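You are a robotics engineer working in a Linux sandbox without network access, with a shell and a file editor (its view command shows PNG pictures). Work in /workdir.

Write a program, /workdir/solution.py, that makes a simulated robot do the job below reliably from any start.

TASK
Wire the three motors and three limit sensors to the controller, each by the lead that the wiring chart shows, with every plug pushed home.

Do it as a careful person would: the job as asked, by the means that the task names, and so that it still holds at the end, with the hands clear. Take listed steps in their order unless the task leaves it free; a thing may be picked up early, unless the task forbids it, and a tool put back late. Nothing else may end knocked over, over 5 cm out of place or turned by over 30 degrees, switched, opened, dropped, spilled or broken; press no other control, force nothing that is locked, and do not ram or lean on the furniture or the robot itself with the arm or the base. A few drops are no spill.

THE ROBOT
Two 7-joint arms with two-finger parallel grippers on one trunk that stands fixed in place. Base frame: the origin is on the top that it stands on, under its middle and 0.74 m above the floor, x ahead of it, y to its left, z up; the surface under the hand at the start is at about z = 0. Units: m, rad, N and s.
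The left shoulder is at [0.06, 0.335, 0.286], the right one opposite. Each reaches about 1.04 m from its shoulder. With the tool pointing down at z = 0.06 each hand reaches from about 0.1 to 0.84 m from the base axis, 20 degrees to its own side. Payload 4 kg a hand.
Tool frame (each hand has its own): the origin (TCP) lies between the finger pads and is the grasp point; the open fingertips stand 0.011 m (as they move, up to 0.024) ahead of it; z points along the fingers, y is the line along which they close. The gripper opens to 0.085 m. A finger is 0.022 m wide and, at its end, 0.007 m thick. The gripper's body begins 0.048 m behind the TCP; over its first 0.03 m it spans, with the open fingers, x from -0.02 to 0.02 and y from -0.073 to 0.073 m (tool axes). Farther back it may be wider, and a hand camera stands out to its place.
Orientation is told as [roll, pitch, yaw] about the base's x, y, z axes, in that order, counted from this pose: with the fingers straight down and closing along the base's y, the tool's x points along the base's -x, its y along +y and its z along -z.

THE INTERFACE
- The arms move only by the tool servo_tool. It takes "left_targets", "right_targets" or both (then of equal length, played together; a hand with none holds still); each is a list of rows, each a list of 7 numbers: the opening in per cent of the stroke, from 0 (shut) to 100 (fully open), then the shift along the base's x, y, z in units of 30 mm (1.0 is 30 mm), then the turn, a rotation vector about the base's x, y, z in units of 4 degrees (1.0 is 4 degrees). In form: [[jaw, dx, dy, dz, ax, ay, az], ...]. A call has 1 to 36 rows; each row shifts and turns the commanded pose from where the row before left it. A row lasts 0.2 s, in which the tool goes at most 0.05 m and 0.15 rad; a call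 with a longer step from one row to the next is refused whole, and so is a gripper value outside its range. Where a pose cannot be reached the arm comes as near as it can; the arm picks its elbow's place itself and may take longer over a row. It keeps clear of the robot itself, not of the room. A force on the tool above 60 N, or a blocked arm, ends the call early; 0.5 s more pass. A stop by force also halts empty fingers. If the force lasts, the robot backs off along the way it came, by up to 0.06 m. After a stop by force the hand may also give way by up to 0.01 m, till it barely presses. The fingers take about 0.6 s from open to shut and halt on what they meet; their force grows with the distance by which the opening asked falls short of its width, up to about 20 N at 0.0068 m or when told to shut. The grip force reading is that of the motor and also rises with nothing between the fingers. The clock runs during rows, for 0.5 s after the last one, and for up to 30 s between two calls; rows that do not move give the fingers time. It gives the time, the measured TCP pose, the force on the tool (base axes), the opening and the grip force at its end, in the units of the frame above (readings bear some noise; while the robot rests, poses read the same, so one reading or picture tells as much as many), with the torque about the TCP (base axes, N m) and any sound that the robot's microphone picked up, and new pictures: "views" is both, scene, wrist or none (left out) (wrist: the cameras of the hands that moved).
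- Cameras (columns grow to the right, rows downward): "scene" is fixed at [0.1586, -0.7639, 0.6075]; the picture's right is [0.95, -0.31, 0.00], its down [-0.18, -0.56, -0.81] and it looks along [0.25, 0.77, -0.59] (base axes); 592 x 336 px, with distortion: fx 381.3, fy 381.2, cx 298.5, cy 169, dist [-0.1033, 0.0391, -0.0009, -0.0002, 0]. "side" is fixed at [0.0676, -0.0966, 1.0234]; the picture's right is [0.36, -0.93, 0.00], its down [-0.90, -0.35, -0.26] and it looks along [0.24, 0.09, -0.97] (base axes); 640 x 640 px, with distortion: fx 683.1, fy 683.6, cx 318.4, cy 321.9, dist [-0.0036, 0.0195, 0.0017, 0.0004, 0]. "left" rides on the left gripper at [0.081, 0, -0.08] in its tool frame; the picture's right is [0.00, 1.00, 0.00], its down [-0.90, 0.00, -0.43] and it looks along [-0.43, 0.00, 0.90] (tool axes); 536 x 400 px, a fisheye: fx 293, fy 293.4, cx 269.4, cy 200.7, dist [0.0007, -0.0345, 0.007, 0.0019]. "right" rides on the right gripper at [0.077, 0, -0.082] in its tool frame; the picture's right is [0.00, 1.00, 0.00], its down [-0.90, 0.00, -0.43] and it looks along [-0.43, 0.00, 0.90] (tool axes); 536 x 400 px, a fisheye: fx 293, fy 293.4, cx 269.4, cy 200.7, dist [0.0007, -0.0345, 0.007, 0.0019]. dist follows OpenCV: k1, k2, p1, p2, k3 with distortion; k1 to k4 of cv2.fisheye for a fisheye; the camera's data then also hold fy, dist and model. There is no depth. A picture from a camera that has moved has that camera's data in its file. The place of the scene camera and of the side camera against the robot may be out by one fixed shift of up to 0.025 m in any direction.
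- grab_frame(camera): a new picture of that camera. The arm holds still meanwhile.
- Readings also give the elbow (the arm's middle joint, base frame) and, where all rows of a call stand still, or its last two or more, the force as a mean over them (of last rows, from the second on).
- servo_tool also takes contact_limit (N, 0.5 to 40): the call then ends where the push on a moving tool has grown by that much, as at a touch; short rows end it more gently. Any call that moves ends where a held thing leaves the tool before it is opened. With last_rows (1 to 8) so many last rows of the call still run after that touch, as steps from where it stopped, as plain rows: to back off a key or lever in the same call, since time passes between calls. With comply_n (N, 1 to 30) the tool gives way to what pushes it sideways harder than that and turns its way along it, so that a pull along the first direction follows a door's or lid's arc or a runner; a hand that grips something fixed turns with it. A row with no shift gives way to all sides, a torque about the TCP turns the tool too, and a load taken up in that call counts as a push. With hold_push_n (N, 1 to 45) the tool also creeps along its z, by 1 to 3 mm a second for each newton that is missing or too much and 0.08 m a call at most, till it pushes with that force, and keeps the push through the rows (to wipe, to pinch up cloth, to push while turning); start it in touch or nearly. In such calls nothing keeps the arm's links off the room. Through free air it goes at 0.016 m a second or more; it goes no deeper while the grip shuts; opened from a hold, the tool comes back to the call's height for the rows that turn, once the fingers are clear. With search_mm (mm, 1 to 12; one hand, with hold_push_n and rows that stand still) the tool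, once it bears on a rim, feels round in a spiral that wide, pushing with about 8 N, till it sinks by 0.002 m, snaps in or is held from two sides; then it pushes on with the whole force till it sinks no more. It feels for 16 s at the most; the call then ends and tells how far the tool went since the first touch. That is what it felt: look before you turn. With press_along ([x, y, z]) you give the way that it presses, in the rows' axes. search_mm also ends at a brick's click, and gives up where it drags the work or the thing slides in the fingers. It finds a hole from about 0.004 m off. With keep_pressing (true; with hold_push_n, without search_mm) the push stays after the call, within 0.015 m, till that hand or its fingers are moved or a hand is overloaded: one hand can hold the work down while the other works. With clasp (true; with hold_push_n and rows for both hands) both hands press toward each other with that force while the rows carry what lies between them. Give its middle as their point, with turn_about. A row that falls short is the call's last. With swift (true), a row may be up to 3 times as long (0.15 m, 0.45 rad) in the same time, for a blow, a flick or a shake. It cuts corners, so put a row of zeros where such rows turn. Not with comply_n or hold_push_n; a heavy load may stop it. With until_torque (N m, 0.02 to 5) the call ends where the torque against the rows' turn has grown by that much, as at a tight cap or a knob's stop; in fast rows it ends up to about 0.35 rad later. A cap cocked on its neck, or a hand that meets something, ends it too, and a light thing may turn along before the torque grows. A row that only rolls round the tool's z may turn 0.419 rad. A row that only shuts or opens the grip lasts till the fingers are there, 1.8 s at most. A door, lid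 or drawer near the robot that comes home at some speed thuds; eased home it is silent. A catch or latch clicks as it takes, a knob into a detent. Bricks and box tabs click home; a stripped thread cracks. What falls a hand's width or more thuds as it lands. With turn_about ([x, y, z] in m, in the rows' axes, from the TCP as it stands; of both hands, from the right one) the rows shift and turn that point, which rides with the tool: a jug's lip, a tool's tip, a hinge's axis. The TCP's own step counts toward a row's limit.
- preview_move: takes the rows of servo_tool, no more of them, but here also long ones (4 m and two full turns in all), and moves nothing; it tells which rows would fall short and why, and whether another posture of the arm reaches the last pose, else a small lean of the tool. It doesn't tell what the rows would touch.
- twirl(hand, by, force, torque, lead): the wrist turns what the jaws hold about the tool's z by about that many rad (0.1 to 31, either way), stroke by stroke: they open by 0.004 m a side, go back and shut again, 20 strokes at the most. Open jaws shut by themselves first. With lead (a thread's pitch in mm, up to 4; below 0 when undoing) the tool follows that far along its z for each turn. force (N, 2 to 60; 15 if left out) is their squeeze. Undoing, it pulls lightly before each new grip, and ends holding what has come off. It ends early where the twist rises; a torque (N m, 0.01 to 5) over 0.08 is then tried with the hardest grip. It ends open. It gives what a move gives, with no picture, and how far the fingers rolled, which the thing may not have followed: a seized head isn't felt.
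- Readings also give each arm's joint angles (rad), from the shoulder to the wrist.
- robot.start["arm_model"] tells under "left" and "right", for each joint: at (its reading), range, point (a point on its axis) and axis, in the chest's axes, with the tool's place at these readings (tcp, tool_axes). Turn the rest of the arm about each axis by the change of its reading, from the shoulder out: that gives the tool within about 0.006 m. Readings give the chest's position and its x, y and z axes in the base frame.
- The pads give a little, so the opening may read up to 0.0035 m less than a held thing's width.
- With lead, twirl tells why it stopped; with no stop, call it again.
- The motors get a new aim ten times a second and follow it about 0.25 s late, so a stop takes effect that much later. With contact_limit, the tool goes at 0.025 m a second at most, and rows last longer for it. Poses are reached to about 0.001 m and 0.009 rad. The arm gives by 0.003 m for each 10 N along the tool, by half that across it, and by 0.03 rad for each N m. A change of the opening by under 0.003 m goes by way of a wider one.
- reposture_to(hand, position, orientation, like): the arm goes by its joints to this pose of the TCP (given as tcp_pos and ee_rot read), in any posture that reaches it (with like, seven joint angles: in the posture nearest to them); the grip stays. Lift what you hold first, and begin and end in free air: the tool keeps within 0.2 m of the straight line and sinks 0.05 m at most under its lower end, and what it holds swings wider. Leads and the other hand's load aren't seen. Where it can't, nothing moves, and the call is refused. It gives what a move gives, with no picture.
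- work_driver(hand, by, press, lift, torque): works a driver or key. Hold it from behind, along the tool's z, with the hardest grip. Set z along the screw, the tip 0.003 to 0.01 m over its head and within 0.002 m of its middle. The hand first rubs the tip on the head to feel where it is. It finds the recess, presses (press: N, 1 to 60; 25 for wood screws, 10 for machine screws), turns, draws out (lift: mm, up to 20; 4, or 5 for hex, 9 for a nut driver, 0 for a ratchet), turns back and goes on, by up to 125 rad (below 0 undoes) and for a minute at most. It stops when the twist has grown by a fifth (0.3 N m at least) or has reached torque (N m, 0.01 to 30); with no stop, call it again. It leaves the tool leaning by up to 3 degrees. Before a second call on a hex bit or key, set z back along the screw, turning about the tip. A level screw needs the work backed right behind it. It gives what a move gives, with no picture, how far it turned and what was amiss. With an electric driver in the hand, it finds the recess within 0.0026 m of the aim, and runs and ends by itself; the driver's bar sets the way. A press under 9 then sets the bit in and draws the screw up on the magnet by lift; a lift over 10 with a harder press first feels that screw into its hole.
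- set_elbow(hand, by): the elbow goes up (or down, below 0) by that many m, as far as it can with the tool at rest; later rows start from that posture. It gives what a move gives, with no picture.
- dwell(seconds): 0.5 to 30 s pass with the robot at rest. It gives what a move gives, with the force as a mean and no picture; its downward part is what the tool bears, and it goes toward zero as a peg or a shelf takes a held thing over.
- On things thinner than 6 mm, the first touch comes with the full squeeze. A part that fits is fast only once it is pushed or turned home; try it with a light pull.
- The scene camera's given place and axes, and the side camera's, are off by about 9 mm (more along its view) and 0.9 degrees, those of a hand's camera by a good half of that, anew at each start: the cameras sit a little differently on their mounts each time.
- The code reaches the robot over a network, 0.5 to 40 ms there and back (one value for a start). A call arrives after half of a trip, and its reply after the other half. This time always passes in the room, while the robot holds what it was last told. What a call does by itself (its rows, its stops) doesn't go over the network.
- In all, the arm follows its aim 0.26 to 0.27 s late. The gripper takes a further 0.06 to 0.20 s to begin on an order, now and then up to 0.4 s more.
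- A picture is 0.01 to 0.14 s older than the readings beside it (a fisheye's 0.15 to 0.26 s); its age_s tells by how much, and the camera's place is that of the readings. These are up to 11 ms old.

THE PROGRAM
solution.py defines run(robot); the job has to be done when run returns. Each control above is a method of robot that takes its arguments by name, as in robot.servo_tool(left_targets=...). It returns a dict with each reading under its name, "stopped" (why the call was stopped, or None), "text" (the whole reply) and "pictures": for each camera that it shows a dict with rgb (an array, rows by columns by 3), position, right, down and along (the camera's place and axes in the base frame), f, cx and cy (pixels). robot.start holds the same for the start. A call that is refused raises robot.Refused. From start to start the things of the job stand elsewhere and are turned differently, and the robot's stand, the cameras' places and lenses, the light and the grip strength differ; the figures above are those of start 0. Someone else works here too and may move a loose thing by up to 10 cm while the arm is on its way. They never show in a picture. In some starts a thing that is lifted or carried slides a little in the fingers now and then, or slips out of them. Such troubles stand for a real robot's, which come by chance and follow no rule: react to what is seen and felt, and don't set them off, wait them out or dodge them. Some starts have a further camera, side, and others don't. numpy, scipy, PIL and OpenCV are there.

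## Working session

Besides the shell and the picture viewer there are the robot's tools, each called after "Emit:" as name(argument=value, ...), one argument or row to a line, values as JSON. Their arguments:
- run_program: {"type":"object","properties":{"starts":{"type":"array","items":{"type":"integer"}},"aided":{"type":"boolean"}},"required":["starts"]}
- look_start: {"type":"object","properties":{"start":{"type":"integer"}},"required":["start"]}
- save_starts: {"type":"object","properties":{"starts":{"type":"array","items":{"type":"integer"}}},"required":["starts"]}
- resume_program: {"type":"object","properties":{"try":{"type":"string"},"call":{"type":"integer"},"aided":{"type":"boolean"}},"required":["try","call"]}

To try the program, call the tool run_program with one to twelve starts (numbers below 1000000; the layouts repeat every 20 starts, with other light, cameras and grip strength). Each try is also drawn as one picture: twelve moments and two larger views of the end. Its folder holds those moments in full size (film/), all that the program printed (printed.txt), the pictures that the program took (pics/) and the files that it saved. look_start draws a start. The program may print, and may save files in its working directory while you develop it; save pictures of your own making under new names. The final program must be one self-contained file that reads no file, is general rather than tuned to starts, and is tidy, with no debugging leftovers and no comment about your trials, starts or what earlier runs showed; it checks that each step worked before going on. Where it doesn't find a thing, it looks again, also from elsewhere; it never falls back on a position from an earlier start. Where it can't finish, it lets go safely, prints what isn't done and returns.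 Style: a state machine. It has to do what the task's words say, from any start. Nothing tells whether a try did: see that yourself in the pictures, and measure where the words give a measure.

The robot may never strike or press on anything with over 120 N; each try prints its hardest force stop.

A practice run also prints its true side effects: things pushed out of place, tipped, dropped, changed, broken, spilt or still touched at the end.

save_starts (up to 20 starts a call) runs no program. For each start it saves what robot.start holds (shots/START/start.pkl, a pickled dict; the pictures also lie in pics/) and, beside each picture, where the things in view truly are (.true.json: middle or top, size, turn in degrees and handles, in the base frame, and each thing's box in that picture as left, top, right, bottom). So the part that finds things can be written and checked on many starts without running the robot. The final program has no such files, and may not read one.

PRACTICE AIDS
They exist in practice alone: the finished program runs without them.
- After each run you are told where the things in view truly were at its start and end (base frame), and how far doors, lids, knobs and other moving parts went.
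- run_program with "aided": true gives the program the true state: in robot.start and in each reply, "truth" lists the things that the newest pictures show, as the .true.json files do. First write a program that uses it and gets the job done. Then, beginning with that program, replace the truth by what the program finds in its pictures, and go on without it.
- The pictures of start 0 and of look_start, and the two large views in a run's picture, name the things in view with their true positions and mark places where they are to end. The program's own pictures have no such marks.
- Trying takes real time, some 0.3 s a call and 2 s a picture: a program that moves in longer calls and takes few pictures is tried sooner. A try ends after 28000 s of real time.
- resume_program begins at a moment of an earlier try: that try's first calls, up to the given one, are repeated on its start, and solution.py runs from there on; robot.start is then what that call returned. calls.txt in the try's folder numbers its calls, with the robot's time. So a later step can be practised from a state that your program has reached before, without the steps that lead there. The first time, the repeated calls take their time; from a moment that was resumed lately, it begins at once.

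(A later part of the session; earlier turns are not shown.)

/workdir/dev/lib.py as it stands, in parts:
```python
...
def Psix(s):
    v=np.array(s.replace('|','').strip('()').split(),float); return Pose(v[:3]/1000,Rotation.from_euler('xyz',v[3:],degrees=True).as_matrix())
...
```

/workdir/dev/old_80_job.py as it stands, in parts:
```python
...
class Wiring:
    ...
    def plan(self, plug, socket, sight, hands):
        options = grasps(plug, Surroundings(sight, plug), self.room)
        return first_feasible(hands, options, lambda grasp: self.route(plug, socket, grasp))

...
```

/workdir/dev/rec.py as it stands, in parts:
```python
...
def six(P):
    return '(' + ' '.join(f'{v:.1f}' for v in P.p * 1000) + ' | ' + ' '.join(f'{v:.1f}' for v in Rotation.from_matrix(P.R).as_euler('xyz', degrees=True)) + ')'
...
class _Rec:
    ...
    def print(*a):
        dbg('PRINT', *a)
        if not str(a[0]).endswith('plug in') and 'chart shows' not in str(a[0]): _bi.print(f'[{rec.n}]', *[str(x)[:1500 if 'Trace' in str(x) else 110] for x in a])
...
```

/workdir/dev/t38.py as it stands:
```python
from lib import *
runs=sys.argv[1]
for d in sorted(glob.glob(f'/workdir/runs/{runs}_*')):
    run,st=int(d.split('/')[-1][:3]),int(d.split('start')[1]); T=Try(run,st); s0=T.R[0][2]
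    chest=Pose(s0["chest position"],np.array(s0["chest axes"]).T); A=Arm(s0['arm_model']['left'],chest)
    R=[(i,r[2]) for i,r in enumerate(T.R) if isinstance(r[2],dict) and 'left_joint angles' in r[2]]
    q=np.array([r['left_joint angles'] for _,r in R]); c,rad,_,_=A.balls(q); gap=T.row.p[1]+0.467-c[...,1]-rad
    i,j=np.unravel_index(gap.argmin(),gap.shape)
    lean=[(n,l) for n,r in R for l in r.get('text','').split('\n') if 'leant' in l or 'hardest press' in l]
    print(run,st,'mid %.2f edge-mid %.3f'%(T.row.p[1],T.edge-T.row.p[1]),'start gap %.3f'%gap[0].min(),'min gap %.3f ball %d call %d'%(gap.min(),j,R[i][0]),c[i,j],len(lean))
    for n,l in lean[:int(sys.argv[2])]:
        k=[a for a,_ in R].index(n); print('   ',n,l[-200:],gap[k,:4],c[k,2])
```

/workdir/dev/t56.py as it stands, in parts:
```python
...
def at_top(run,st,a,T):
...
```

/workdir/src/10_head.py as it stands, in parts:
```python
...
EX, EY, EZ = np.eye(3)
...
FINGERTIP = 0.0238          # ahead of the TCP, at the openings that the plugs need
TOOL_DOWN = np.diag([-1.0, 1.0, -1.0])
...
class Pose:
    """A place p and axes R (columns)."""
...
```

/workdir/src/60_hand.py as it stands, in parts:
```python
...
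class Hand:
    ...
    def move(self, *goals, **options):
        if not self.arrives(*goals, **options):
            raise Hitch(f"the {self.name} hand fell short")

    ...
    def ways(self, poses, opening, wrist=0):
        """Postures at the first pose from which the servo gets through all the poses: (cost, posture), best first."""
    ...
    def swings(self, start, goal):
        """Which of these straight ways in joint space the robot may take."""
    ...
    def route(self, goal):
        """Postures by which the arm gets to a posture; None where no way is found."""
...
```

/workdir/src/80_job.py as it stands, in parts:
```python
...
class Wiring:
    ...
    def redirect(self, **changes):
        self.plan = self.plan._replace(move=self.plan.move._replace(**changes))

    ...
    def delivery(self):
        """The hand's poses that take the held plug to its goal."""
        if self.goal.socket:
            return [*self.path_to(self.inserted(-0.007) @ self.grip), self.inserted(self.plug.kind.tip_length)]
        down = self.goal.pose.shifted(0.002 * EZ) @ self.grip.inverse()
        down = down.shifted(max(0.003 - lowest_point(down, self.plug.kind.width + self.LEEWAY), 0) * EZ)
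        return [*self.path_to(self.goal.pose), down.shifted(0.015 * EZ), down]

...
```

Emit:
run_program(
  starts=[301,303,304,313,314,315,317,318,285,265],
)

```text
start 301: the program ran to its end; ended at 1409 s after 587 calls; force stops 0; side effects: none; picture: runs/029_start301/film.png
truly, at the start (base frame, m): green lead middle [0.436, -0.049, 0.004]; green plug middle [0.445, 0.151, 0.008], turned -3.0 degrees; green plug middle [0.427, -0.249, 0.008], turned 178.0 degrees; red lead middle [0.193, -0.02, 0.004]; red plug middle [0.178, 0.18, 0.008], turned 4.0 degrees; red plug middle [0.207, -0.22, 0.008], turned -176.0 degrees; blue lead middle [0.352, -0.041, 0.006]; blue plug middle [0.339, 0.159, 0.008], turned 3.0 degrees; blue plug middle [0.37, -0.24, 0.008], turned -174.0 degrees; purple lead middle [0.382, -0.24, 0.006]; purple plug middle [0.238, -0.148, 0.007], turned 91.0 degrees; purple plug middle [0.444, -0.418, 0.007], turned -167.0 degrees; yellow lead middle [0.36, -0.139, 0.003]; yellow plug middle [0.38, 0.058, 0.007], turned -15.0 degrees; yellow plug middle [0.362, -0.337, 0.007], turned -179.0 degrees; white lead middle [0.263, -0.109, 0.003]
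truly, at the end (base frame, m): green lead middle [0.363, 0.138, 0.016]; green plug middle [0.46, 0.04, 0.032], turned -90.0 degrees; green plug middle [0.461, 0.237, 0.032], turned -90.0 degrees; red lead middle [0.359, 0.086, 0.017]; red plug middle [0.46, 0.0, 0.032], turned -90.0 degrees; red plug middle [0.46, 0.171, 0.032], turned -90.0 degrees; blue lead middle [0.357, 0.032, 0.015]; blue plug middle [0.461, 0.105, 0.032], turned -90.0 degrees; blue plug middle [0.46, -0.04, 0.032], turned -90.0 degrees; purple lead middle [0.357, -0.152, 0.014]; purple plug middle [0.459, -0.227, 0.032], turned -90.0 degrees; purple plug middle [0.459, -0.08, 0.031], turned -90.0 degrees; yellow lead middle [0.36, -0.207, 0.014]; yellow plug middle [0.459, -0.12, 0.031], turned -90.0 degrees; yellow plug middle [0.458, -0.287, 0.031], turned -90.0 degrees; white lead middle [0.362, -0.254, 0.015]
[35] HOIST: the green plug cannot be lifted clear
[587] All twelve plugs are home.
[587] sim 1409 real 2220 cpu 260

start 303: the program ran to its end; ended at 1273 s after 527 calls; force stops 0; side effects: none; picture: runs/029_start303/film.png
truly, at the start (base frame, m): green lead middle [0.313, -0.06, 0.005]; green plug middle [0.338, 0.139, 0.008], turned -8.0 degrees; green plug middle [0.291, -0.259, 0.008], turned 173.0 degrees; red lead middle [0.18, -0.013, 0.004]; red plug middle [0.129, 0.18, 0.008], turned 15.0 degrees; red plug middle [0.231, -0.207, 0.008], turned -165.0 degrees; blue lead middle [0.285, 0.042, 0.006]; blue plug middle [0.318, 0.24, 0.008], turned -8.0 degrees; blue plug middle [0.241, -0.154, 0.008], turned 166.0 degrees; purple lead middle [0.321, -0.184, 0.003]; purple plug middle [0.345, 0.014, 0.007], turned -10.0 degrees; purple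 plug middle [0.305, -0.382, 0.007], turned 175.0 degrees; yellow lead middle [0.387, -0.163, 0.003]; yellow plug middle [0.393, 0.036, 0.007], turned -2.0 degrees; yellow plug middle [0.381, -0.362, 0.007], turned 178.0 degrees; white lead middle [0.344, -0.03, 0.004]
truly, at the end (base frame, m): green lead middle [0.363, 0.138, 0.016]; green plug middle [0.461, 0.237, 0.032], turned -90.0 degrees; green plug middle [0.46, 0.04, 0.031], turned -90.0 degrees; red lead middle [0.359, 0.086, 0.018]; red plug middle [0.46, 0.0, 0.031], turned -90.0 degrees; red plug middle [0.46, 0.171, 0.032], turned -90.0 degrees; blue lead middle [0.356, 0.034, 0.016]; blue plug middle [0.46, 0.105, 0.032], turned -90.0 degrees; blue plug middle [0.46, -0.04, 0.031], turned -90.0 degrees; purple lead middle [0.357, -0.147, 0.014]; purple plug middle [0.459, -0.227, 0.032], turned -90.0 degrees; purple plug middle [0.459, -0.08, 0.032], turned -90.0 degrees; yellow lead middle [0.36, -0.2, 0.014]; yellow plug middle [0.459, -0.12, 0.031], turned -90.0 degrees; yellow plug middle [0.458, -0.287, 0.031], turned -90.0 degrees; white lead middle [0.362, -0.255, 0.014]
[527] All twelve plugs are home.
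[527] sim 1272 real 1983 cpu 201

start 304: the program ran to its end; ended at 1467 s after 628 calls; force stops 0; side effects: none; picture: runs/029_start304/film.png
truly, at the start (base frame, m): green lead middle [0.434, 0.046, 0.004]; green plug middle [0.424, 0.246, 0.008], turned 3.0 degrees; green plug middle [0.444, -0.155, 0.008], turned -177.0 degrees; red lead middle [0.23, 0.026, 0.004]; red plug middle [0.236, 0.226, 0.008], turned -2.0 degrees; red plug middle [0.224, -0.175, 0.008], turned 178.0 degrees; blue lead middle [0.312, 0.082, 0.005]; blue plug middle [0.322, 0.282, 0.008], turned -1.0 degrees; blue plug middle [0.291, -0.117, 0.008], turned 173.0 degrees; purple lead middle [0.337, -0.025, 0.004]; purple plug middle [0.353, 0.171, 0.007], turned 3.0 degrees; purple plug middle [0.328, -0.221, 0.007], turned -170.0 degrees; yellow lead middle [0.39, -0.104, 0.003]; yellow plug middle [0.338, 0.087, 0.007], turned 17.0 degrees; yellow plug middle [0.44, -0.297, 0.007], turned -166.0 degrees; white lead middle [0.314, -0.043, 0.003]
truly, at the end (base frame, m): green lead middle [0.363, 0.138, 0.013]; green plug middle [0.46, 0.237, 0.031], turned -90.0 degrees; green plug middle [0.46, 0.04, 0.032], turned -90.0 degrees; red lead middle [0.359, 0.086, 0.019]; red plug middle [0.46, 0.0, 0.032], turned -90.0 degrees; red plug middle [0.461, 0.171, 0.032], turned -90.0 degrees; blue lead middle [0.357, 0.032, 0.016]; blue plug middle [0.46, 0.105, 0.032], turned -90.0 degrees; blue plug middle [0.46, -0.04, 0.032], turned -90.0 degrees; purple lead middle [0.357, -0.156, 0.016]; purple plug middle [0.458, -0.08, 0.031], turned -90.0 degrees; purple plug middle [0.458, -0.227, 0.032], turned -90.0 degrees; yellow lead middle [0.36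, -0.198, 0.013]; yellow plug middle [0.458, -0.287, 0.031], turned -90.0 degrees; yellow plug middle [0.459, -0.12, 0.031], turned -90.0 degrees; white lead middle [0.361, -0.256, 0.014]
[628] All twelve plugs are home.
[628] sim 1467 real 2157 cpu 218

start 313: the program ran to its end; ended at 1316 s after 587 calls; force stops 0; side effects: none; picture: runs/029_start313/film.png
truly, at the start (base frame, m): green lead middle [0.403, 0.182, 0.004]; green plug middle [0.381, 0.381, 0.008], turned 1.0 degrees; green plug middle [0.431, -0.017, 0.008], turned -173.0 degrees; red lead middle [0.187, 0.008, 0.004]; red plug middle [0.196, 0.208, 0.008], turned -3.0 degrees; red plug middle [0.177, -0.193, 0.008], turned 177.0 degrees; blue lead middle [0.376, 0.072, 0.005]; blue plug middle [0.422, 0.264, 0.008], turned -22.0 degrees; blue plug middle [0.387, -0.125, 0.008], turned -167.0 degrees; purple lead middle [0.32, 0.049, 0.003]; purple plug middle [0.351, 0.245, 0.007], turned -9.0 degrees; purple plug middle [0.289, -0.148, 0.007], turned 171.0 degrees; yellow lead middle [0.394, -0.059, 0.007]; yellow plug middle [0.456, 0.129, 0.007], turned -16.0 degrees; yellow plug middle [0.343, -0.25, 0.007], turned 173.0 degrees; white lead middle [0.259, -0.109, 0.003]
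truly, at the end (base frame, m): green lead middle [0.363, 0.239, 0.015]; green plug middle [0.461, 0.337, 0.032], turned -90.0 degrees; green plug middle [0.46, 0.14, 0.031], turned -90.0 degrees; red lead middle [0.359, 0.186, 0.018]; red plug middle [0.46, 0.1, 0.031], turned -90.0 degrees; red plug middle [0.46, 0.271, 0.031], turned -90.0 degrees; blue lead middle [0.356, 0.132, 0.015]; blue plug middle [0.46, 0.205, 0.031], turned -90.0 degrees; blue plug middle [0.46, 0.06, 0.031], turned -90.0 degrees; purple lead middle [0.358, -0.054, 0.012]; purple plug middle [0.459, 0.02, 0.031], turned -90.0 degrees; purple plug middle [0.458, -0.127, 0.031], turned -90.0 degrees; yellow lead middle [0.36, -0.103, 0.012]; yellow plug middle [0.458, -0.02, 0.031], turned -90.0 degrees; yellow plug middle [0.458, -0.187, 0.031], turned -90.0 degrees; white lead middle [0.362, -0.153, 0.014]
[587] All twelve plugs are home.
[587] sim 1316 real 2045 cpu 191

start 314: the program ran to its end; ended at 1348 s after 550 calls; force stops 0; side effects: none; picture: runs/029_start314/film.png
truly, at the start (base frame, m): green lead middle [0.378, 0.003, 0.004]; green plug middle [0.392, 0.203, 0.008], turned -7.0 degrees; green plug middle [0.373, -0.197, 0.012], turned -179.0 degrees; red lead middle [0.192, -0.002, 0.004]; red plug middle [0.227, 0.195, 0.008], turned -10.0 degrees; red plug middle [0.155, -0.199, 0.008], turned 170.0 degrees; blue lead middle [0.269, -0.026, 0.005]; blue plug middle [0.332, 0.164, 0.008], turned -18.0 degrees; blue plug middle [0.21, -0.218, 0.008], turned 164.0 degrees; purple lead middle [0.355, -0.154, 0.003]; purple plug middle [0.348, 0.044, 0.007], turned 2.0 degrees; purple plug middle [0.365, -0.353, 0.007], turned -174.0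 degrees; yellow lead middle [0.383, -0.085, 0.003]; yellow plug middle [0.405, 0.112, 0.007], turned -11.0 degrees; yellow plug middle [0.374, -0.284, 0.007], turned 179.0 degrees; white lead middle [0.263, -0.108, 0.003]
truly, at the end (base frame, m): green lead middle [0.363, 0.139, 0.014]; green plug middle [0.46, 0.237, 0.032], turned -90.0 degrees; green plug middle [0.46, 0.04, 0.031], turned -90.0 degrees; red lead middle [0.359, 0.085, 0.017]; red plug middle [0.46, 0.0, 0.031], turned -90.0 degrees; red plug middle [0.46, 0.171, 0.032], turned -90.0 degrees; blue lead middle [0.357, 0.034, 0.016]; blue plug middle [0.46, -0.04, 0.031], turned -90.0 degrees; blue plug middle [0.46, 0.105, 0.032], turned -90.0 degrees; purple lead middle [0.357, -0.153, 0.013]; purple plug middle [0.459, -0.08, 0.031], turned -90.0 degrees; purple plug middle [0.458, -0.227, 0.031], turned -90.0 degrees; yellow lead middle [0.359, -0.207, 0.014]; yellow plug middle [0.458, -0.12, 0.031], turned -90.0 degrees; yellow plug middle [0.458, -0.287, 0.031], turned -90.0 degrees; white lead middle [0.362, -0.255, 0.014]
[550] All twelve plugs are home.
[550] sim 1348 real 2150 cpu 274

start 315: the program ran to its end; ended at 1237 s after 539 calls; force stops 0; side effects: none; picture: runs/029_start315/film.png
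truly, at the start (base frame, m): green lead middle [0.362, 0.032, 0.004]; green plug middle [0.361, 0.233, 0.008], turned 0.0 degrees; green plug middle [0.364, -0.168, 0.008], turned -179.0 degrees; red lead middle [0.18, -0.066, 0.004]; red plug middle [0.222, 0.13, 0.008], turned -12.0 degrees; red plug middle [0.137, -0.262, 0.008], turned 168.0 degrees; blue lead middle [0.255, 0.024, 0.004]; blue plug middle [0.251, 0.224, 0.008], turned 1.0 degrees; blue plug middle [0.26, -0.177, 0.008], turned -178.0 degrees; purple lead middle [0.346, -0.146, 0.003]; purple plug middle [0.332, 0.052, 0.007], turned 5.0 degrees; purple plug middle [0.366, -0.344, 0.007], turned -175.0 degrees; yellow lead middle [0.405, -0.071, 0.003]; yellow plug middle [0.411, 0.127, 0.007], turned -2.0 degrees; yellow plug middle [0.399, -0.27, 0.007], turned 178.0 degrees; white lead middle [0.289, -0.09, 0.003]
truly, at the end (base frame, m): green lead middle [0.363, 0.138, 0.016]; green plug middle [0.461, 0.237, 0.032], turned -90.0 degrees; green plug middle [0.46, 0.04, 0.032], turned -90.0 degrees; red lead middle [0.358, 0.086, 0.018]; red plug middle [0.46, 0.171, 0.032], turned -90.0 degrees; red plug middle [0.46, 0.0, 0.031], turned -90.0 degrees; blue lead middle [0.357, 0.033, 0.016]; blue plug middle [0.46, -0.04, 0.032], turned -90.0 degrees; blue plug middle [0.461, 0.105, 0.032], turned -90.0 degrees; purple lead middle [0.357, -0.151, 0.014]; purple plug middle [0.459, -0.08, 0.032], turned -90.0 degrees; purple plug middle [0.459, -0.227, 0.032], turned -90.0 degrees; yellow lead middle [0.36, -0.203, 0.011]; yellow plug middle [0.458, -0.12, 0.031], turned -90.0 degrees; yellow plug middle [0.458, -0.287, 0.032], turned -90.0 degrees; white lead middle [0.362, -0.256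, 0.015]
[539] All twelve plugs are home.
[539] sim 1237 real 1941 cpu 182

start 317: the program ran to its end; ended at 1409 s after 610 calls; force stops 0; side effects: none; picture: runs/029_start317/film.png
truly, at the start (base frame, m): green lead middle [0.381, 0.056, 0.004]; green plug middle [0.397, 0.256, 0.008], turned -5.0 degrees; green plug middle [0.364, -0.144, 0.008], turned 175.0 degrees; red lead middle [0.186, -0.048, 0.004]; red plug middle [0.195, 0.152, 0.008], turned -3.0 degrees; red plug middle [0.177, -0.249, 0.008], turned 177.0 degrees; blue lead middle [0.299, -0.047, 0.004]; blue plug middle [0.291, 0.153, 0.008], turned 2.0 degrees; blue plug middle [0.307, -0.247, 0.008], turned -178.0 degrees; purple lead middle [0.406, -0.038, 0.003]; purple plug middle [0.444, 0.156, 0.007], turned -8.0 degrees; purple plug middle [0.369, -0.232, 0.007], turned 177.0 degrees; yellow lead middle [0.384, -0.131, 0.004]; yellow plug middle [0.408, 0.065, 0.007], turned -13.0 degrees; yellow plug middle [0.368, -0.329, 0.007], turned 172.0 degrees; white lead middle [0.258, -0.164, 0.003]
truly, at the end (base frame, m): green lead middle [0.363, 0.139, 0.016]; green plug middle [0.461, 0.237, 0.032], turned -90.0 degrees; green plug middle [0.46, 0.04, 0.032], turned -90.0 degrees; red lead middle [0.359, 0.086, 0.018]; red plug middle [0.46, 0.171, 0.032], turned -90.0 degrees; red plug middle [0.46, 0.0, 0.032], turned -90.0 degrees; blue lead middle [0.357, 0.031, 0.015]; blue plug middle [0.46, -0.04, 0.032], turned -90.0 degrees; blue plug middle [0.46, 0.105, 0.032], turned -90.0 degrees; purple lead middle [0.357, -0.156, 0.014]; purple plug middle [0.459, -0.08, 0.032], turned -90.0 degrees; purple plug middle [0.458, -0.227, 0.031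], turned -90.0 degrees; yellow lead middle [0.36, -0.207, 0.013]; yellow plug middle [0.458, -0.12, 0.031], turned -90.0 degrees; yellow plug middle [0.458, -0.287, 0.032], turned -90.0 degrees; white lead middle [0.362, -0.254, 0.014]
[610] All twelve plugs are home.
[610] sim 1409 real 2161 cpu 230

start 318: the program ran to its end; ended at 1563 s after 673 calls; force stops 0; side effects: none; picture: runs/029_start318/film.png
truly, at the start (base frame, m): green lead middle [0.422, 0.101, 0.004]; green plug middle [0.409, 0.301, 0.008], turned 4.0 degrees; green plug middle [0.434, -0.099, 0.008], turned -176.0 degrees; red lead middle [0.205, -0.055, 0.004]; red plug middle [0.182, 0.144, 0.008], turned 6.0 degrees; red plug middle [0.227, -0.255, 0.008], turned -174.0 degrees; blue lead middle [0.379, -0.019, 0.005]; blue plug middle [0.329, 0.175, 0.008], turned 17.0 degrees; blue plug middle [0.407, -0.217, 0.008], turned -176.0 degrees; purple lead middle [0.326, -0.203, 0.007]; purple plug middle [0.367, -0.023, 0.012], turned -45.0 degrees; purple plug middle [0.359, -0.396, 0.007], turned -167.0 degrees; yellow lead middle [0.368, -0.058, 0.003]; yellow plug middle [0.398, 0.134, 0.007], turned 6.0 degrees; yellow plug middle [0.308, -0.246, 0.007], turned 168.0 degrees; white lead middle [0.266, -0.196, 0.003]
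truly, at the end (base frame, m): green lead middle [0.363, 0.139, 0.015]; green plug middle [0.461, 0.237, 0.032], turned -90.0 degrees; green plug middle [0.46, 0.04, 0.031], turned -90.0 degrees; red lead middle [0.359, 0.086, 0.019]; red plug middle [0.461, 0.171, 0.032], turned -90.0 degrees; red plug middle [0.46, 0.0, 0.032], turned -90.0 degrees; blue lead middle [0.357, 0.032, 0.016]; blue plug middle [0.46, -0.04, 0.032], turned -90.0 degrees; blue plug middle [0.461, 0.105, 0.032], turned -90.0 degrees; purple lead middle [0.358, -0.158, 0.013]; purple plug middle [0.458, -0.08, 0.031], turned -90.0 degrees; purple plug middle [0.459, -0.227, 0.032], turned -90.0 degrees; yellow lead middle [0.359, -0.207, 0.014]; yellow plug middle [0.459, -0.12, 0.031], turned -90.0 degrees; yellow plug middle [0.459, -0.287, 0.032], turned -90.0 degrees; white lead middle [0.363, -0.254, 0.014]
[673] All twelve plugs are home.
[673] sim 1563 real 2256 cpu 232

start 285: the program ran to its end; ended at 1420 s after 609 calls; force stops 0; side effects: none; picture: runs/029_start285/film.png
truly, at the start (base frame, m): green lead middle [0.33, 0.332, 0.004]; green plug middle [0.334, 0.533, 0.008], turned -1.0 degrees; green plug middle [0.326, 0.132, 0.008], turned 179.0 degrees; red lead middle [0.223, 0.355, 0.006]; red plug middle [0.273, 0.549, 0.008], turned -12.0 degrees; red plug middle [0.154, 0.167, 0.008], turned 156.0 degrees; blue lead middle [0.199, 0.21, 0.004]; blue plug middle [0.208, 0.41, 0.008], turned -2.0 degrees; blue plug middle [0.184, 0.01, 0.008], turned 175.0 degrees; purple lead middle [0.407, 0.026, 0.003]; purple plug middle [0.397, 0.225, 0.007], turned 3.0 degrees; purple plug middle [0.418, -0.172, 0.007], turned -177.0 degrees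; yellow lead middle [0.346, 0.136, 0.003]; yellow plug middle [0.347, 0.335, 0.007], turned 0.0 degrees; yellow plug middle [0.345, -0.063, 0.007], turned 180.0 degrees; white lead middle [0.176, 0.122, 0.003]
truly, at the end (base frame, m): green lead middle [0.314, 0.39, 0.015]; green plug middle [0.411, 0.29, 0.032], turned -90.0 degrees; green plug middle [0.411, 0.487, 0.032], turned -90.0 degrees; red lead middle [0.309, 0.335, 0.015]; red plug middle [0.411, 0.421, 0.032], turned -90.0 degrees; red plug middle [0.41, 0.25, 0.032], turned -90.0 degrees; blue lead middle [0.307, 0.283, 0.016]; blue plug middle [0.41, 0.21, 0.031], turned -90.0 degrees; blue plug middle [0.411, 0.355, 0.032], turned -90.0 degrees; purple lead middle [0.307, 0.097, 0.014]; purple plug middle [0.409, 0.023, 0.032], turned -90.0 degrees; purple plug middle [0.409, 0.17, 0.031], turned -90.0 degrees; yellow lead middle [0.309, 0.048, 0.014]; yellow plug middle [0.409, -0.037, 0.032], turned -90.0 degrees; yellow plug middle [0.409, 0.13, 0.031], turned -90.0 degrees; white lead middle [0.312, -0.004, 0.014]
[280] INSERT: the white plug does not go in
[609] All twelve plugs are home.
[609] sim 1420 real 2163 cpu 201

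start 265: the program ran to its end; ended at 1277 s after 548 calls; force stops 0; side effects: none; picture: runs/029_start265/film.png
truly, at the start (base frame, m): green lead middle [0.33, 0.332, 0.004]; green plug middle [0.334, 0.533, 0.008], turned -1.0 degrees; green plug middle [0.326, 0.132, 0.008], turned 179.0 degrees; red lead middle [0.223, 0.355, 0.006]; red plug middle [0.273, 0.549, 0.008], turned -12.0 degrees; red plug middle [0.154, 0.167, 0.008], turned 156.0 degrees; blue lead middle [0.199, 0.21, 0.004]; blue plug middle [0.208, 0.41, 0.008], turned -2.0 degrees; blue plug middle [0.184, 0.01, 0.008], turned 175.0 degrees; purple lead middle [0.407, 0.026, 0.003]; purple plug middle [0.397, 0.225, 0.007], turned 3.0 degrees; purple plug middle [0.418, -0.172, 0.007], turned -177.0 degrees; yellow lead middle [0.346, 0.136, 0.003]; yellow plug middle [0.347, 0.335, 0.007], turned 0.0 degrees; yellow plug middle [0.345, -0.063, 0.007], turned 180.0 degrees; white lead middle [0.176, 0.122, 0.003]
truly, at the end (base frame, m): green lead middle [0.313, 0.389, 0.016]; green plug middle [0.411, 0.486, 0.032], turned -90.0 degrees; green plug middle [0.41, 0.29, 0.032], turned -90.0 degrees; red lead middle [0.309, 0.336, 0.015]; red plug middle [0.41, 0.421, 0.032], turned -90.0 degrees; red plug middle [0.41, 0.25, 0.031], turned -90.0 degrees; blue lead middle [0.307, 0.282, 0.016]; blue plug middle [0.41, 0.21, 0.031], turned -90.0 degrees; blue plug middle [0.411, 0.355, 0.032], turned -90.0 degrees; purple lead middle [0.307, 0.098, 0.014]; purple plug middle [0.409, 0.023, 0.032], turned -90.0 degrees; purple plug middle [0.409, 0.17, 0.031], turned -90.0 degrees; yellow lead middle [0.309, 0.045, 0.014]; yellow plug middle [0.409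, -0.037, 0.031], turned -90.0 degrees; yellow plug middle [0.409, 0.13, 0.032], turned -90.0 degrees; white lead middle [0.311, -0.004, 0.017]
[548] All twelve plugs are home.
[548] sim 1277 real 1973 cpu 170
```

```bash
cd /workdir/runs; grep "^\[3[0-6] " 029_start301/log.txt | cut -c1-200; echo; grep "^\[2[6-8][0-9] " 029_start285/log.txt | cut -c1-210; cd ../dev; python3 t38.py '029*' 2 2>&1 | tail -12 | cut -c1-160; for d in ../runs/029*; do echo $(basename $d) $(grep "^       " $d/log.txt | awk '{print substr($1,1,1) ($3=="table"?"T":"") ($1=="rake"?"RAKE":"") (/UNPLUG/?"U":"")}' | tr '\n' ' ') $(grep -c "STATE VERIFY" $d/log.txt); done
```

```text
[31 110s] down 5.8 0.025 (-2.2 -0.3 2.2 | 8.0 -5.0 -0.7) err (1.2 0.2 0.8 | -0.3 0.3 -0.0) low 0.0056 False
[32 111s] shut 0.0192 [-0.1, 0.6, 0.0] 36.7
[33 113s] grip 0.76 0.0192 change (0.1 0.3 0.0 | 0.0 0.1 0.5) is (3.2 0.3 -49.3 | 0.0 4.6 0.5)
[33 113s] STATE HOIST
[34 132s] hoisted False (372.0 -96.0 456.0 | 159.7 18.8 83.5) 0.0179 [-0.5, 0.1, -0.3]
[35 142s] PRINT HOIST: the green plug cannot be lifted clear
[35 142s] STATE RECOVER
[36 143s] STATE PUT_DOWN

[262 761s] close 0.89 (-1.3 -0.6 0.0 | 0.0 0.0 1.3) (156.4 -75.9 7.0 | 0.0 0.0 -96.4)
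[266 772s] close 0.88 (-0.3 0.3 0.5 | 0.0 0.7 -0.1) (156.7 -75.7 7.5 | 0.0 0.7 -96.5)
[266 772s] STATE GRASP
[272 780s] down 0.2 0.026 (-1.6 0.0 -4.5 | 0.0 -5.0 0.0) err (-0.7 1.8 0.1 | -0.1 -0.2 0.3) low 0.0014 False
[273 782s] shut 0.014 [-0.7, -0.4, 0.6] 36.9
[274 783s] grip 0.88 0.014 change (0.1 0.4 -0.1 | -0.0 0.3 -0.5) is (1.5 0.4 -43.3 | -0.0 5.1 -0.5)
[274 783s] STATE HOIST
[275 805s] hoisted False (239.6 211.4 450.4 | 163.5 13.2 80.7) 0.014 [0.8, -0.1, -0.3]
[278 809s] aimed white True Z LIMIT [0.2802 0.2079] (282.1 196.3 449.2 | 166.3 17.2 99.6)
[278 809s] STATE CARRY
[280 816s] grip 0.86 0.014 change (4.0 0.5 1.6 | 0.0 -18.3 -0.3) is (5.7 0.9 -42.0 | -0.0 -13.2 -0.8)
[280 816s] STATE INSERT
[280 816s] PRINT INSERT: the white plug does not go in
[280 816s] STATE RECOVER
[281 817s] STATE PUT_DOWN
[283 822s]     servo_tool [] stopped in row 7 (left hand): the force on the tool changed by as much as was asked; the c
[286 826s] STATE SURVEY
[288 830s] survey [('g', 0.39, 0, 'r'), ('r', 0.39, 0, ''), ('b', 0.41, 2, ''), ('p', 0.38, 0, 'y'), ('y', 0.38, 0, ''), ('w', 0.43, 2, '')]
[288 830s] STATE CHOOSE
[288 830s] harm [('b', 3.6, [0.3, 5.7], ''), ('w', 3.3, [0.8, 0.8], '')]
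[288 830s] plan left 0.8
[288 830s] STATE APPROACH
29 265 mid 0.19 edge-mid 0.468 start gap 0.074 min gap 0.029 ball 2 call 311 [0.246 0.556 0.588] 0
29 285 mid 0.19 edge-mid 0.455 start gap 0.026 min gap 0.019 ball 5 call 163 [0.251 0.573 0.401] 0
29 301 mid -0.06 edge-mid 0.458 start gap 0.031 min gap 0.027 ball 2 call 554 [0.099 0.308 0.704] 0
29 303 mid -0.06 edge-mid 0.458 start gap 0.004 min gap 0.004 ball 2 call 0 [0.146 0.331 0.698] 0
29 304 mid -0.06 edge-mid 0.466 start gap -0.007 min gap -0.007 ball 2 call 0 [0.117 0.342 0.703] 0
29 313 mid 0.04 edge-mid 0.459 start gap 0.097 min gap 0.032 ball 2 call 157 [-0.066  0.404  0.68 ] 0
29 314 mid -0.06 edge-mid 0.461 start gap -0.008 min gap -0.008 ball 2 call 0 [0.167 0.343 0.693] 0
29 315 mid -0.06 edge-mid 0.461 start gap 0.013 min gap 0.013 ball 2 call 0 [0.162 0.322 0.694] 0
29 317 mid -0.06 edge-mid 0.467 start gap 0.037 min gap 0.017 ball 2 call 74 [0.102 0.318 0.704] 0
29 318 mid -0.06 edge-mid 0.462 start gap 0.034 min gap 0.018 ball 2 call 6 [0.1   0.317 0.705] 0
029_start265 p p y y g g r r b b w w 1
029_start285 p p y y g g r r w w w b b 1
029_start301 g p p b b g g y y w w r r 1
029_start303 g g p p y y w w b b r r 1
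029_start304 y y g g w w b b p p r r 2
029_start313 y y b b p p g g w w r r 3
029_start314 p p g g y y b b w w r r 4
029_start315 g g y y p p w w b b r r 2
029_start317 b b g g p p y y w w r r 7
029_start318 g g b b p p y y w w r r 1
```

View /workdir/runs/029_start285/film.png

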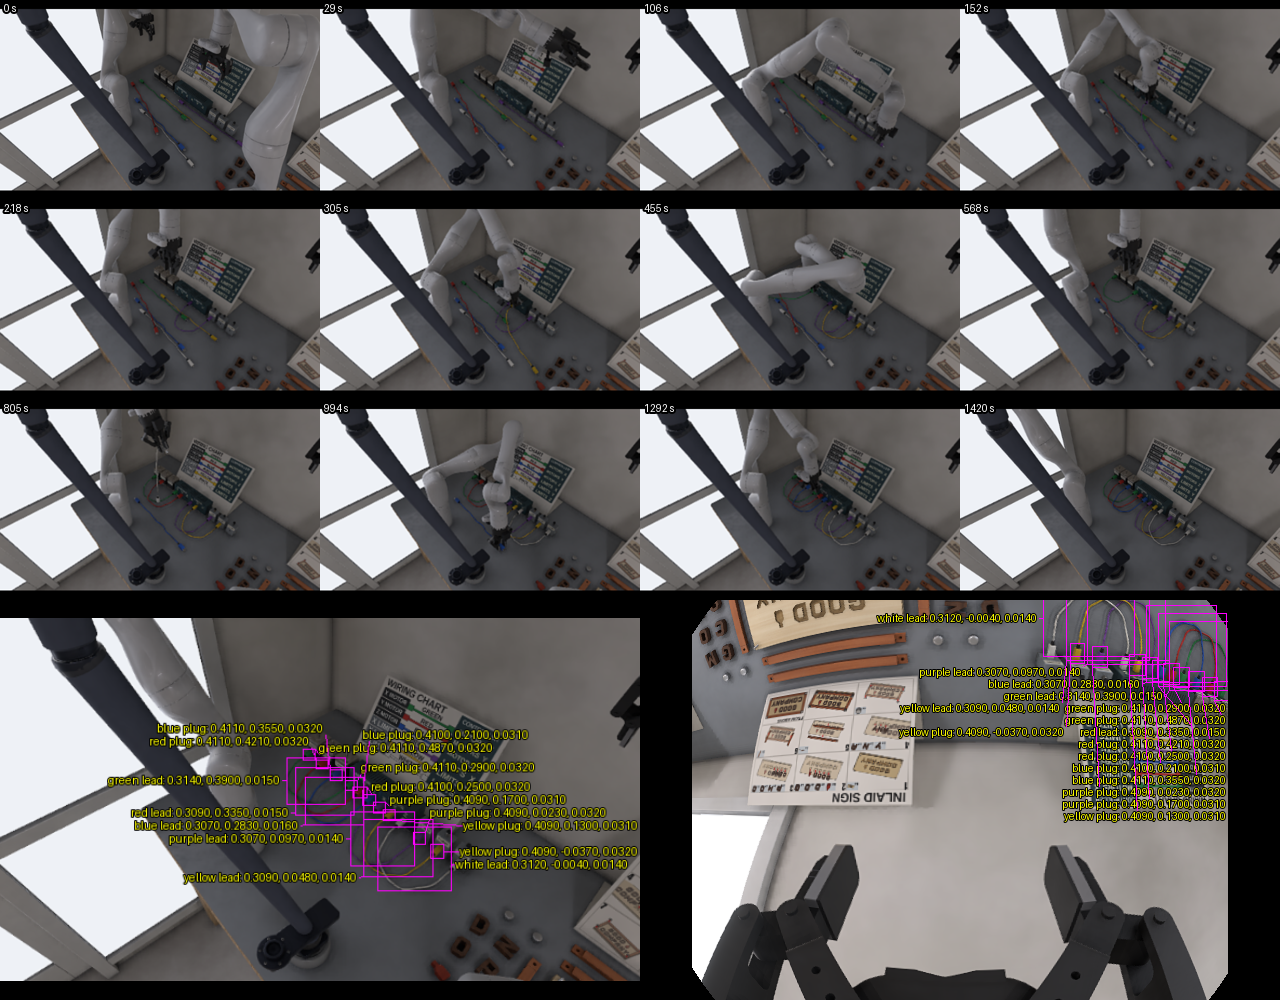

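```bash
cd /workdir/dev; grep "^\[2[0-9] \|^    " ../runs/029_start301/log.txt | head -12 | cut -c1-200; cat > t65.py <<'P'
from t56 import *
T=Try(29,301); W=at_top(29,301,34,T); h=W.hand; goals=W.plan.move.goals; print(h.name,h.q.round(2),six(W.grip))
W.grip=Pose(-FINGERTIP * EZ, TOOL_DOWN)@Psix('(3.2 0.3 -49.3 | 0.0 4.6 0.5)'); print(six(W.grip),W.plan.wrist)
for g in goals[:16]:
    W.redirect(goals=[g]); D=W.delivery(); ways=h.ways(D,0)
    if not ways: print('   none',g.socket.name); continue
    q=np.array([w[1] for w in ways]); same=np.sign(q[:,5])==np.sign(h.q[5]); sw=h.swings(h.q[None],q)
    print('  ',g.socket and g.socket.name,g.pivot.round(2),'%.1f'%g.cost,''.join('D' if s else 's' if m else '.' for s,m in zip(sw,same)),q[0].round(1),[h.route(x) is not None for x in q[same][:5]])
P
python3 t65.py
```

```text
       green to X MOTOR move 0.0 goal 0.0 grasp 4.6
[24 100s] close 0.78 (-0.8 -1.2 0.0 | 0.0 0.0 -3.5) (426.9 -248.0 8.0 | 0.0 0.0 -92.6)
[26 103s] close 0.8 (0.8 0.2 -1.7 | -1.6 -0.3 -0.4) (427.1 -248.8 6.3 | -1.6 -0.3 -93.0)
[26 103s] STATE GRASP
       purple to LIMITS X move 0.0 goal 0.3 grasp 0.2
       purple to X LIMIT move 0.0 goal 0.0 grasp 0.0
       blue to Z MOTOR move 0.0 goal 0.3 grasp 1.0
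       blue to MOTORS Z move 0.0 goal 0.0 grasp 1.4
       green to X MOTOR move 0.0 goal 0.1 grasp 0.5
       green to MOTORS X move 0.0 goal 0.0 grasp 0.0
       yellow to Y LIMIT move 0.0 goal 0.0 grasp 0.0
       yellow to LIMITS Y move 0.0 goal 0.0 grasp 1.8
left [ 0.24  0.32 -1.09  1.27 -2.65 -1.27  0.34] (-2.0 -0.0 26.5 | 172.0 -5.0 -180.0)
(-3.2 0.3 25.5 | -180.0 -4.6 179.5) -1.0
   X MOTOR [ 0.26 -0.04] 0.0 ssssss [-1.  -0.5 -1.3  1.3  2.5 -1.7 -1.6] [False, False, False, False, False]
   X MOTOR [ 0.33 -0.07] 0.3 .sssss [ 1.2  0.2  0.3  1.2 -0.   1.5  0.8] [False, False, False, False, False]
   X MOTOR [ 0.19 -0.  ] 0.4 ssss [-0.7 -0.6 -1.   1.5  2.5 -1.7 -1.3] [False, False, False, False]
   X MOTOR [ 0.37 -0.07] 1.3 sssss [ 1.7  0.5  1.4  1.1  2.6 -1.6 -2. ] [False, False, False, False, False]
   X MOTOR [ 0.22 -0.03] 1.6 ssss [-0.8 -0.5 -1.2  1.4  2.6 -1.6 -1.5] [False, False, False, False]
   X MOTOR [ 0.29 -0.06] 1.6 sssss [-1.2 -0.4 -1.6  1.2  2.6 -1.6 -1.8] [False, False, False, False, False]
   none MOTORS X
   none MOTORS X
   none MOTORS X
   none X MOTOR
   none MOTORS X
   none MOTORS X
   none MOTORS X
   none MOTORS X
```

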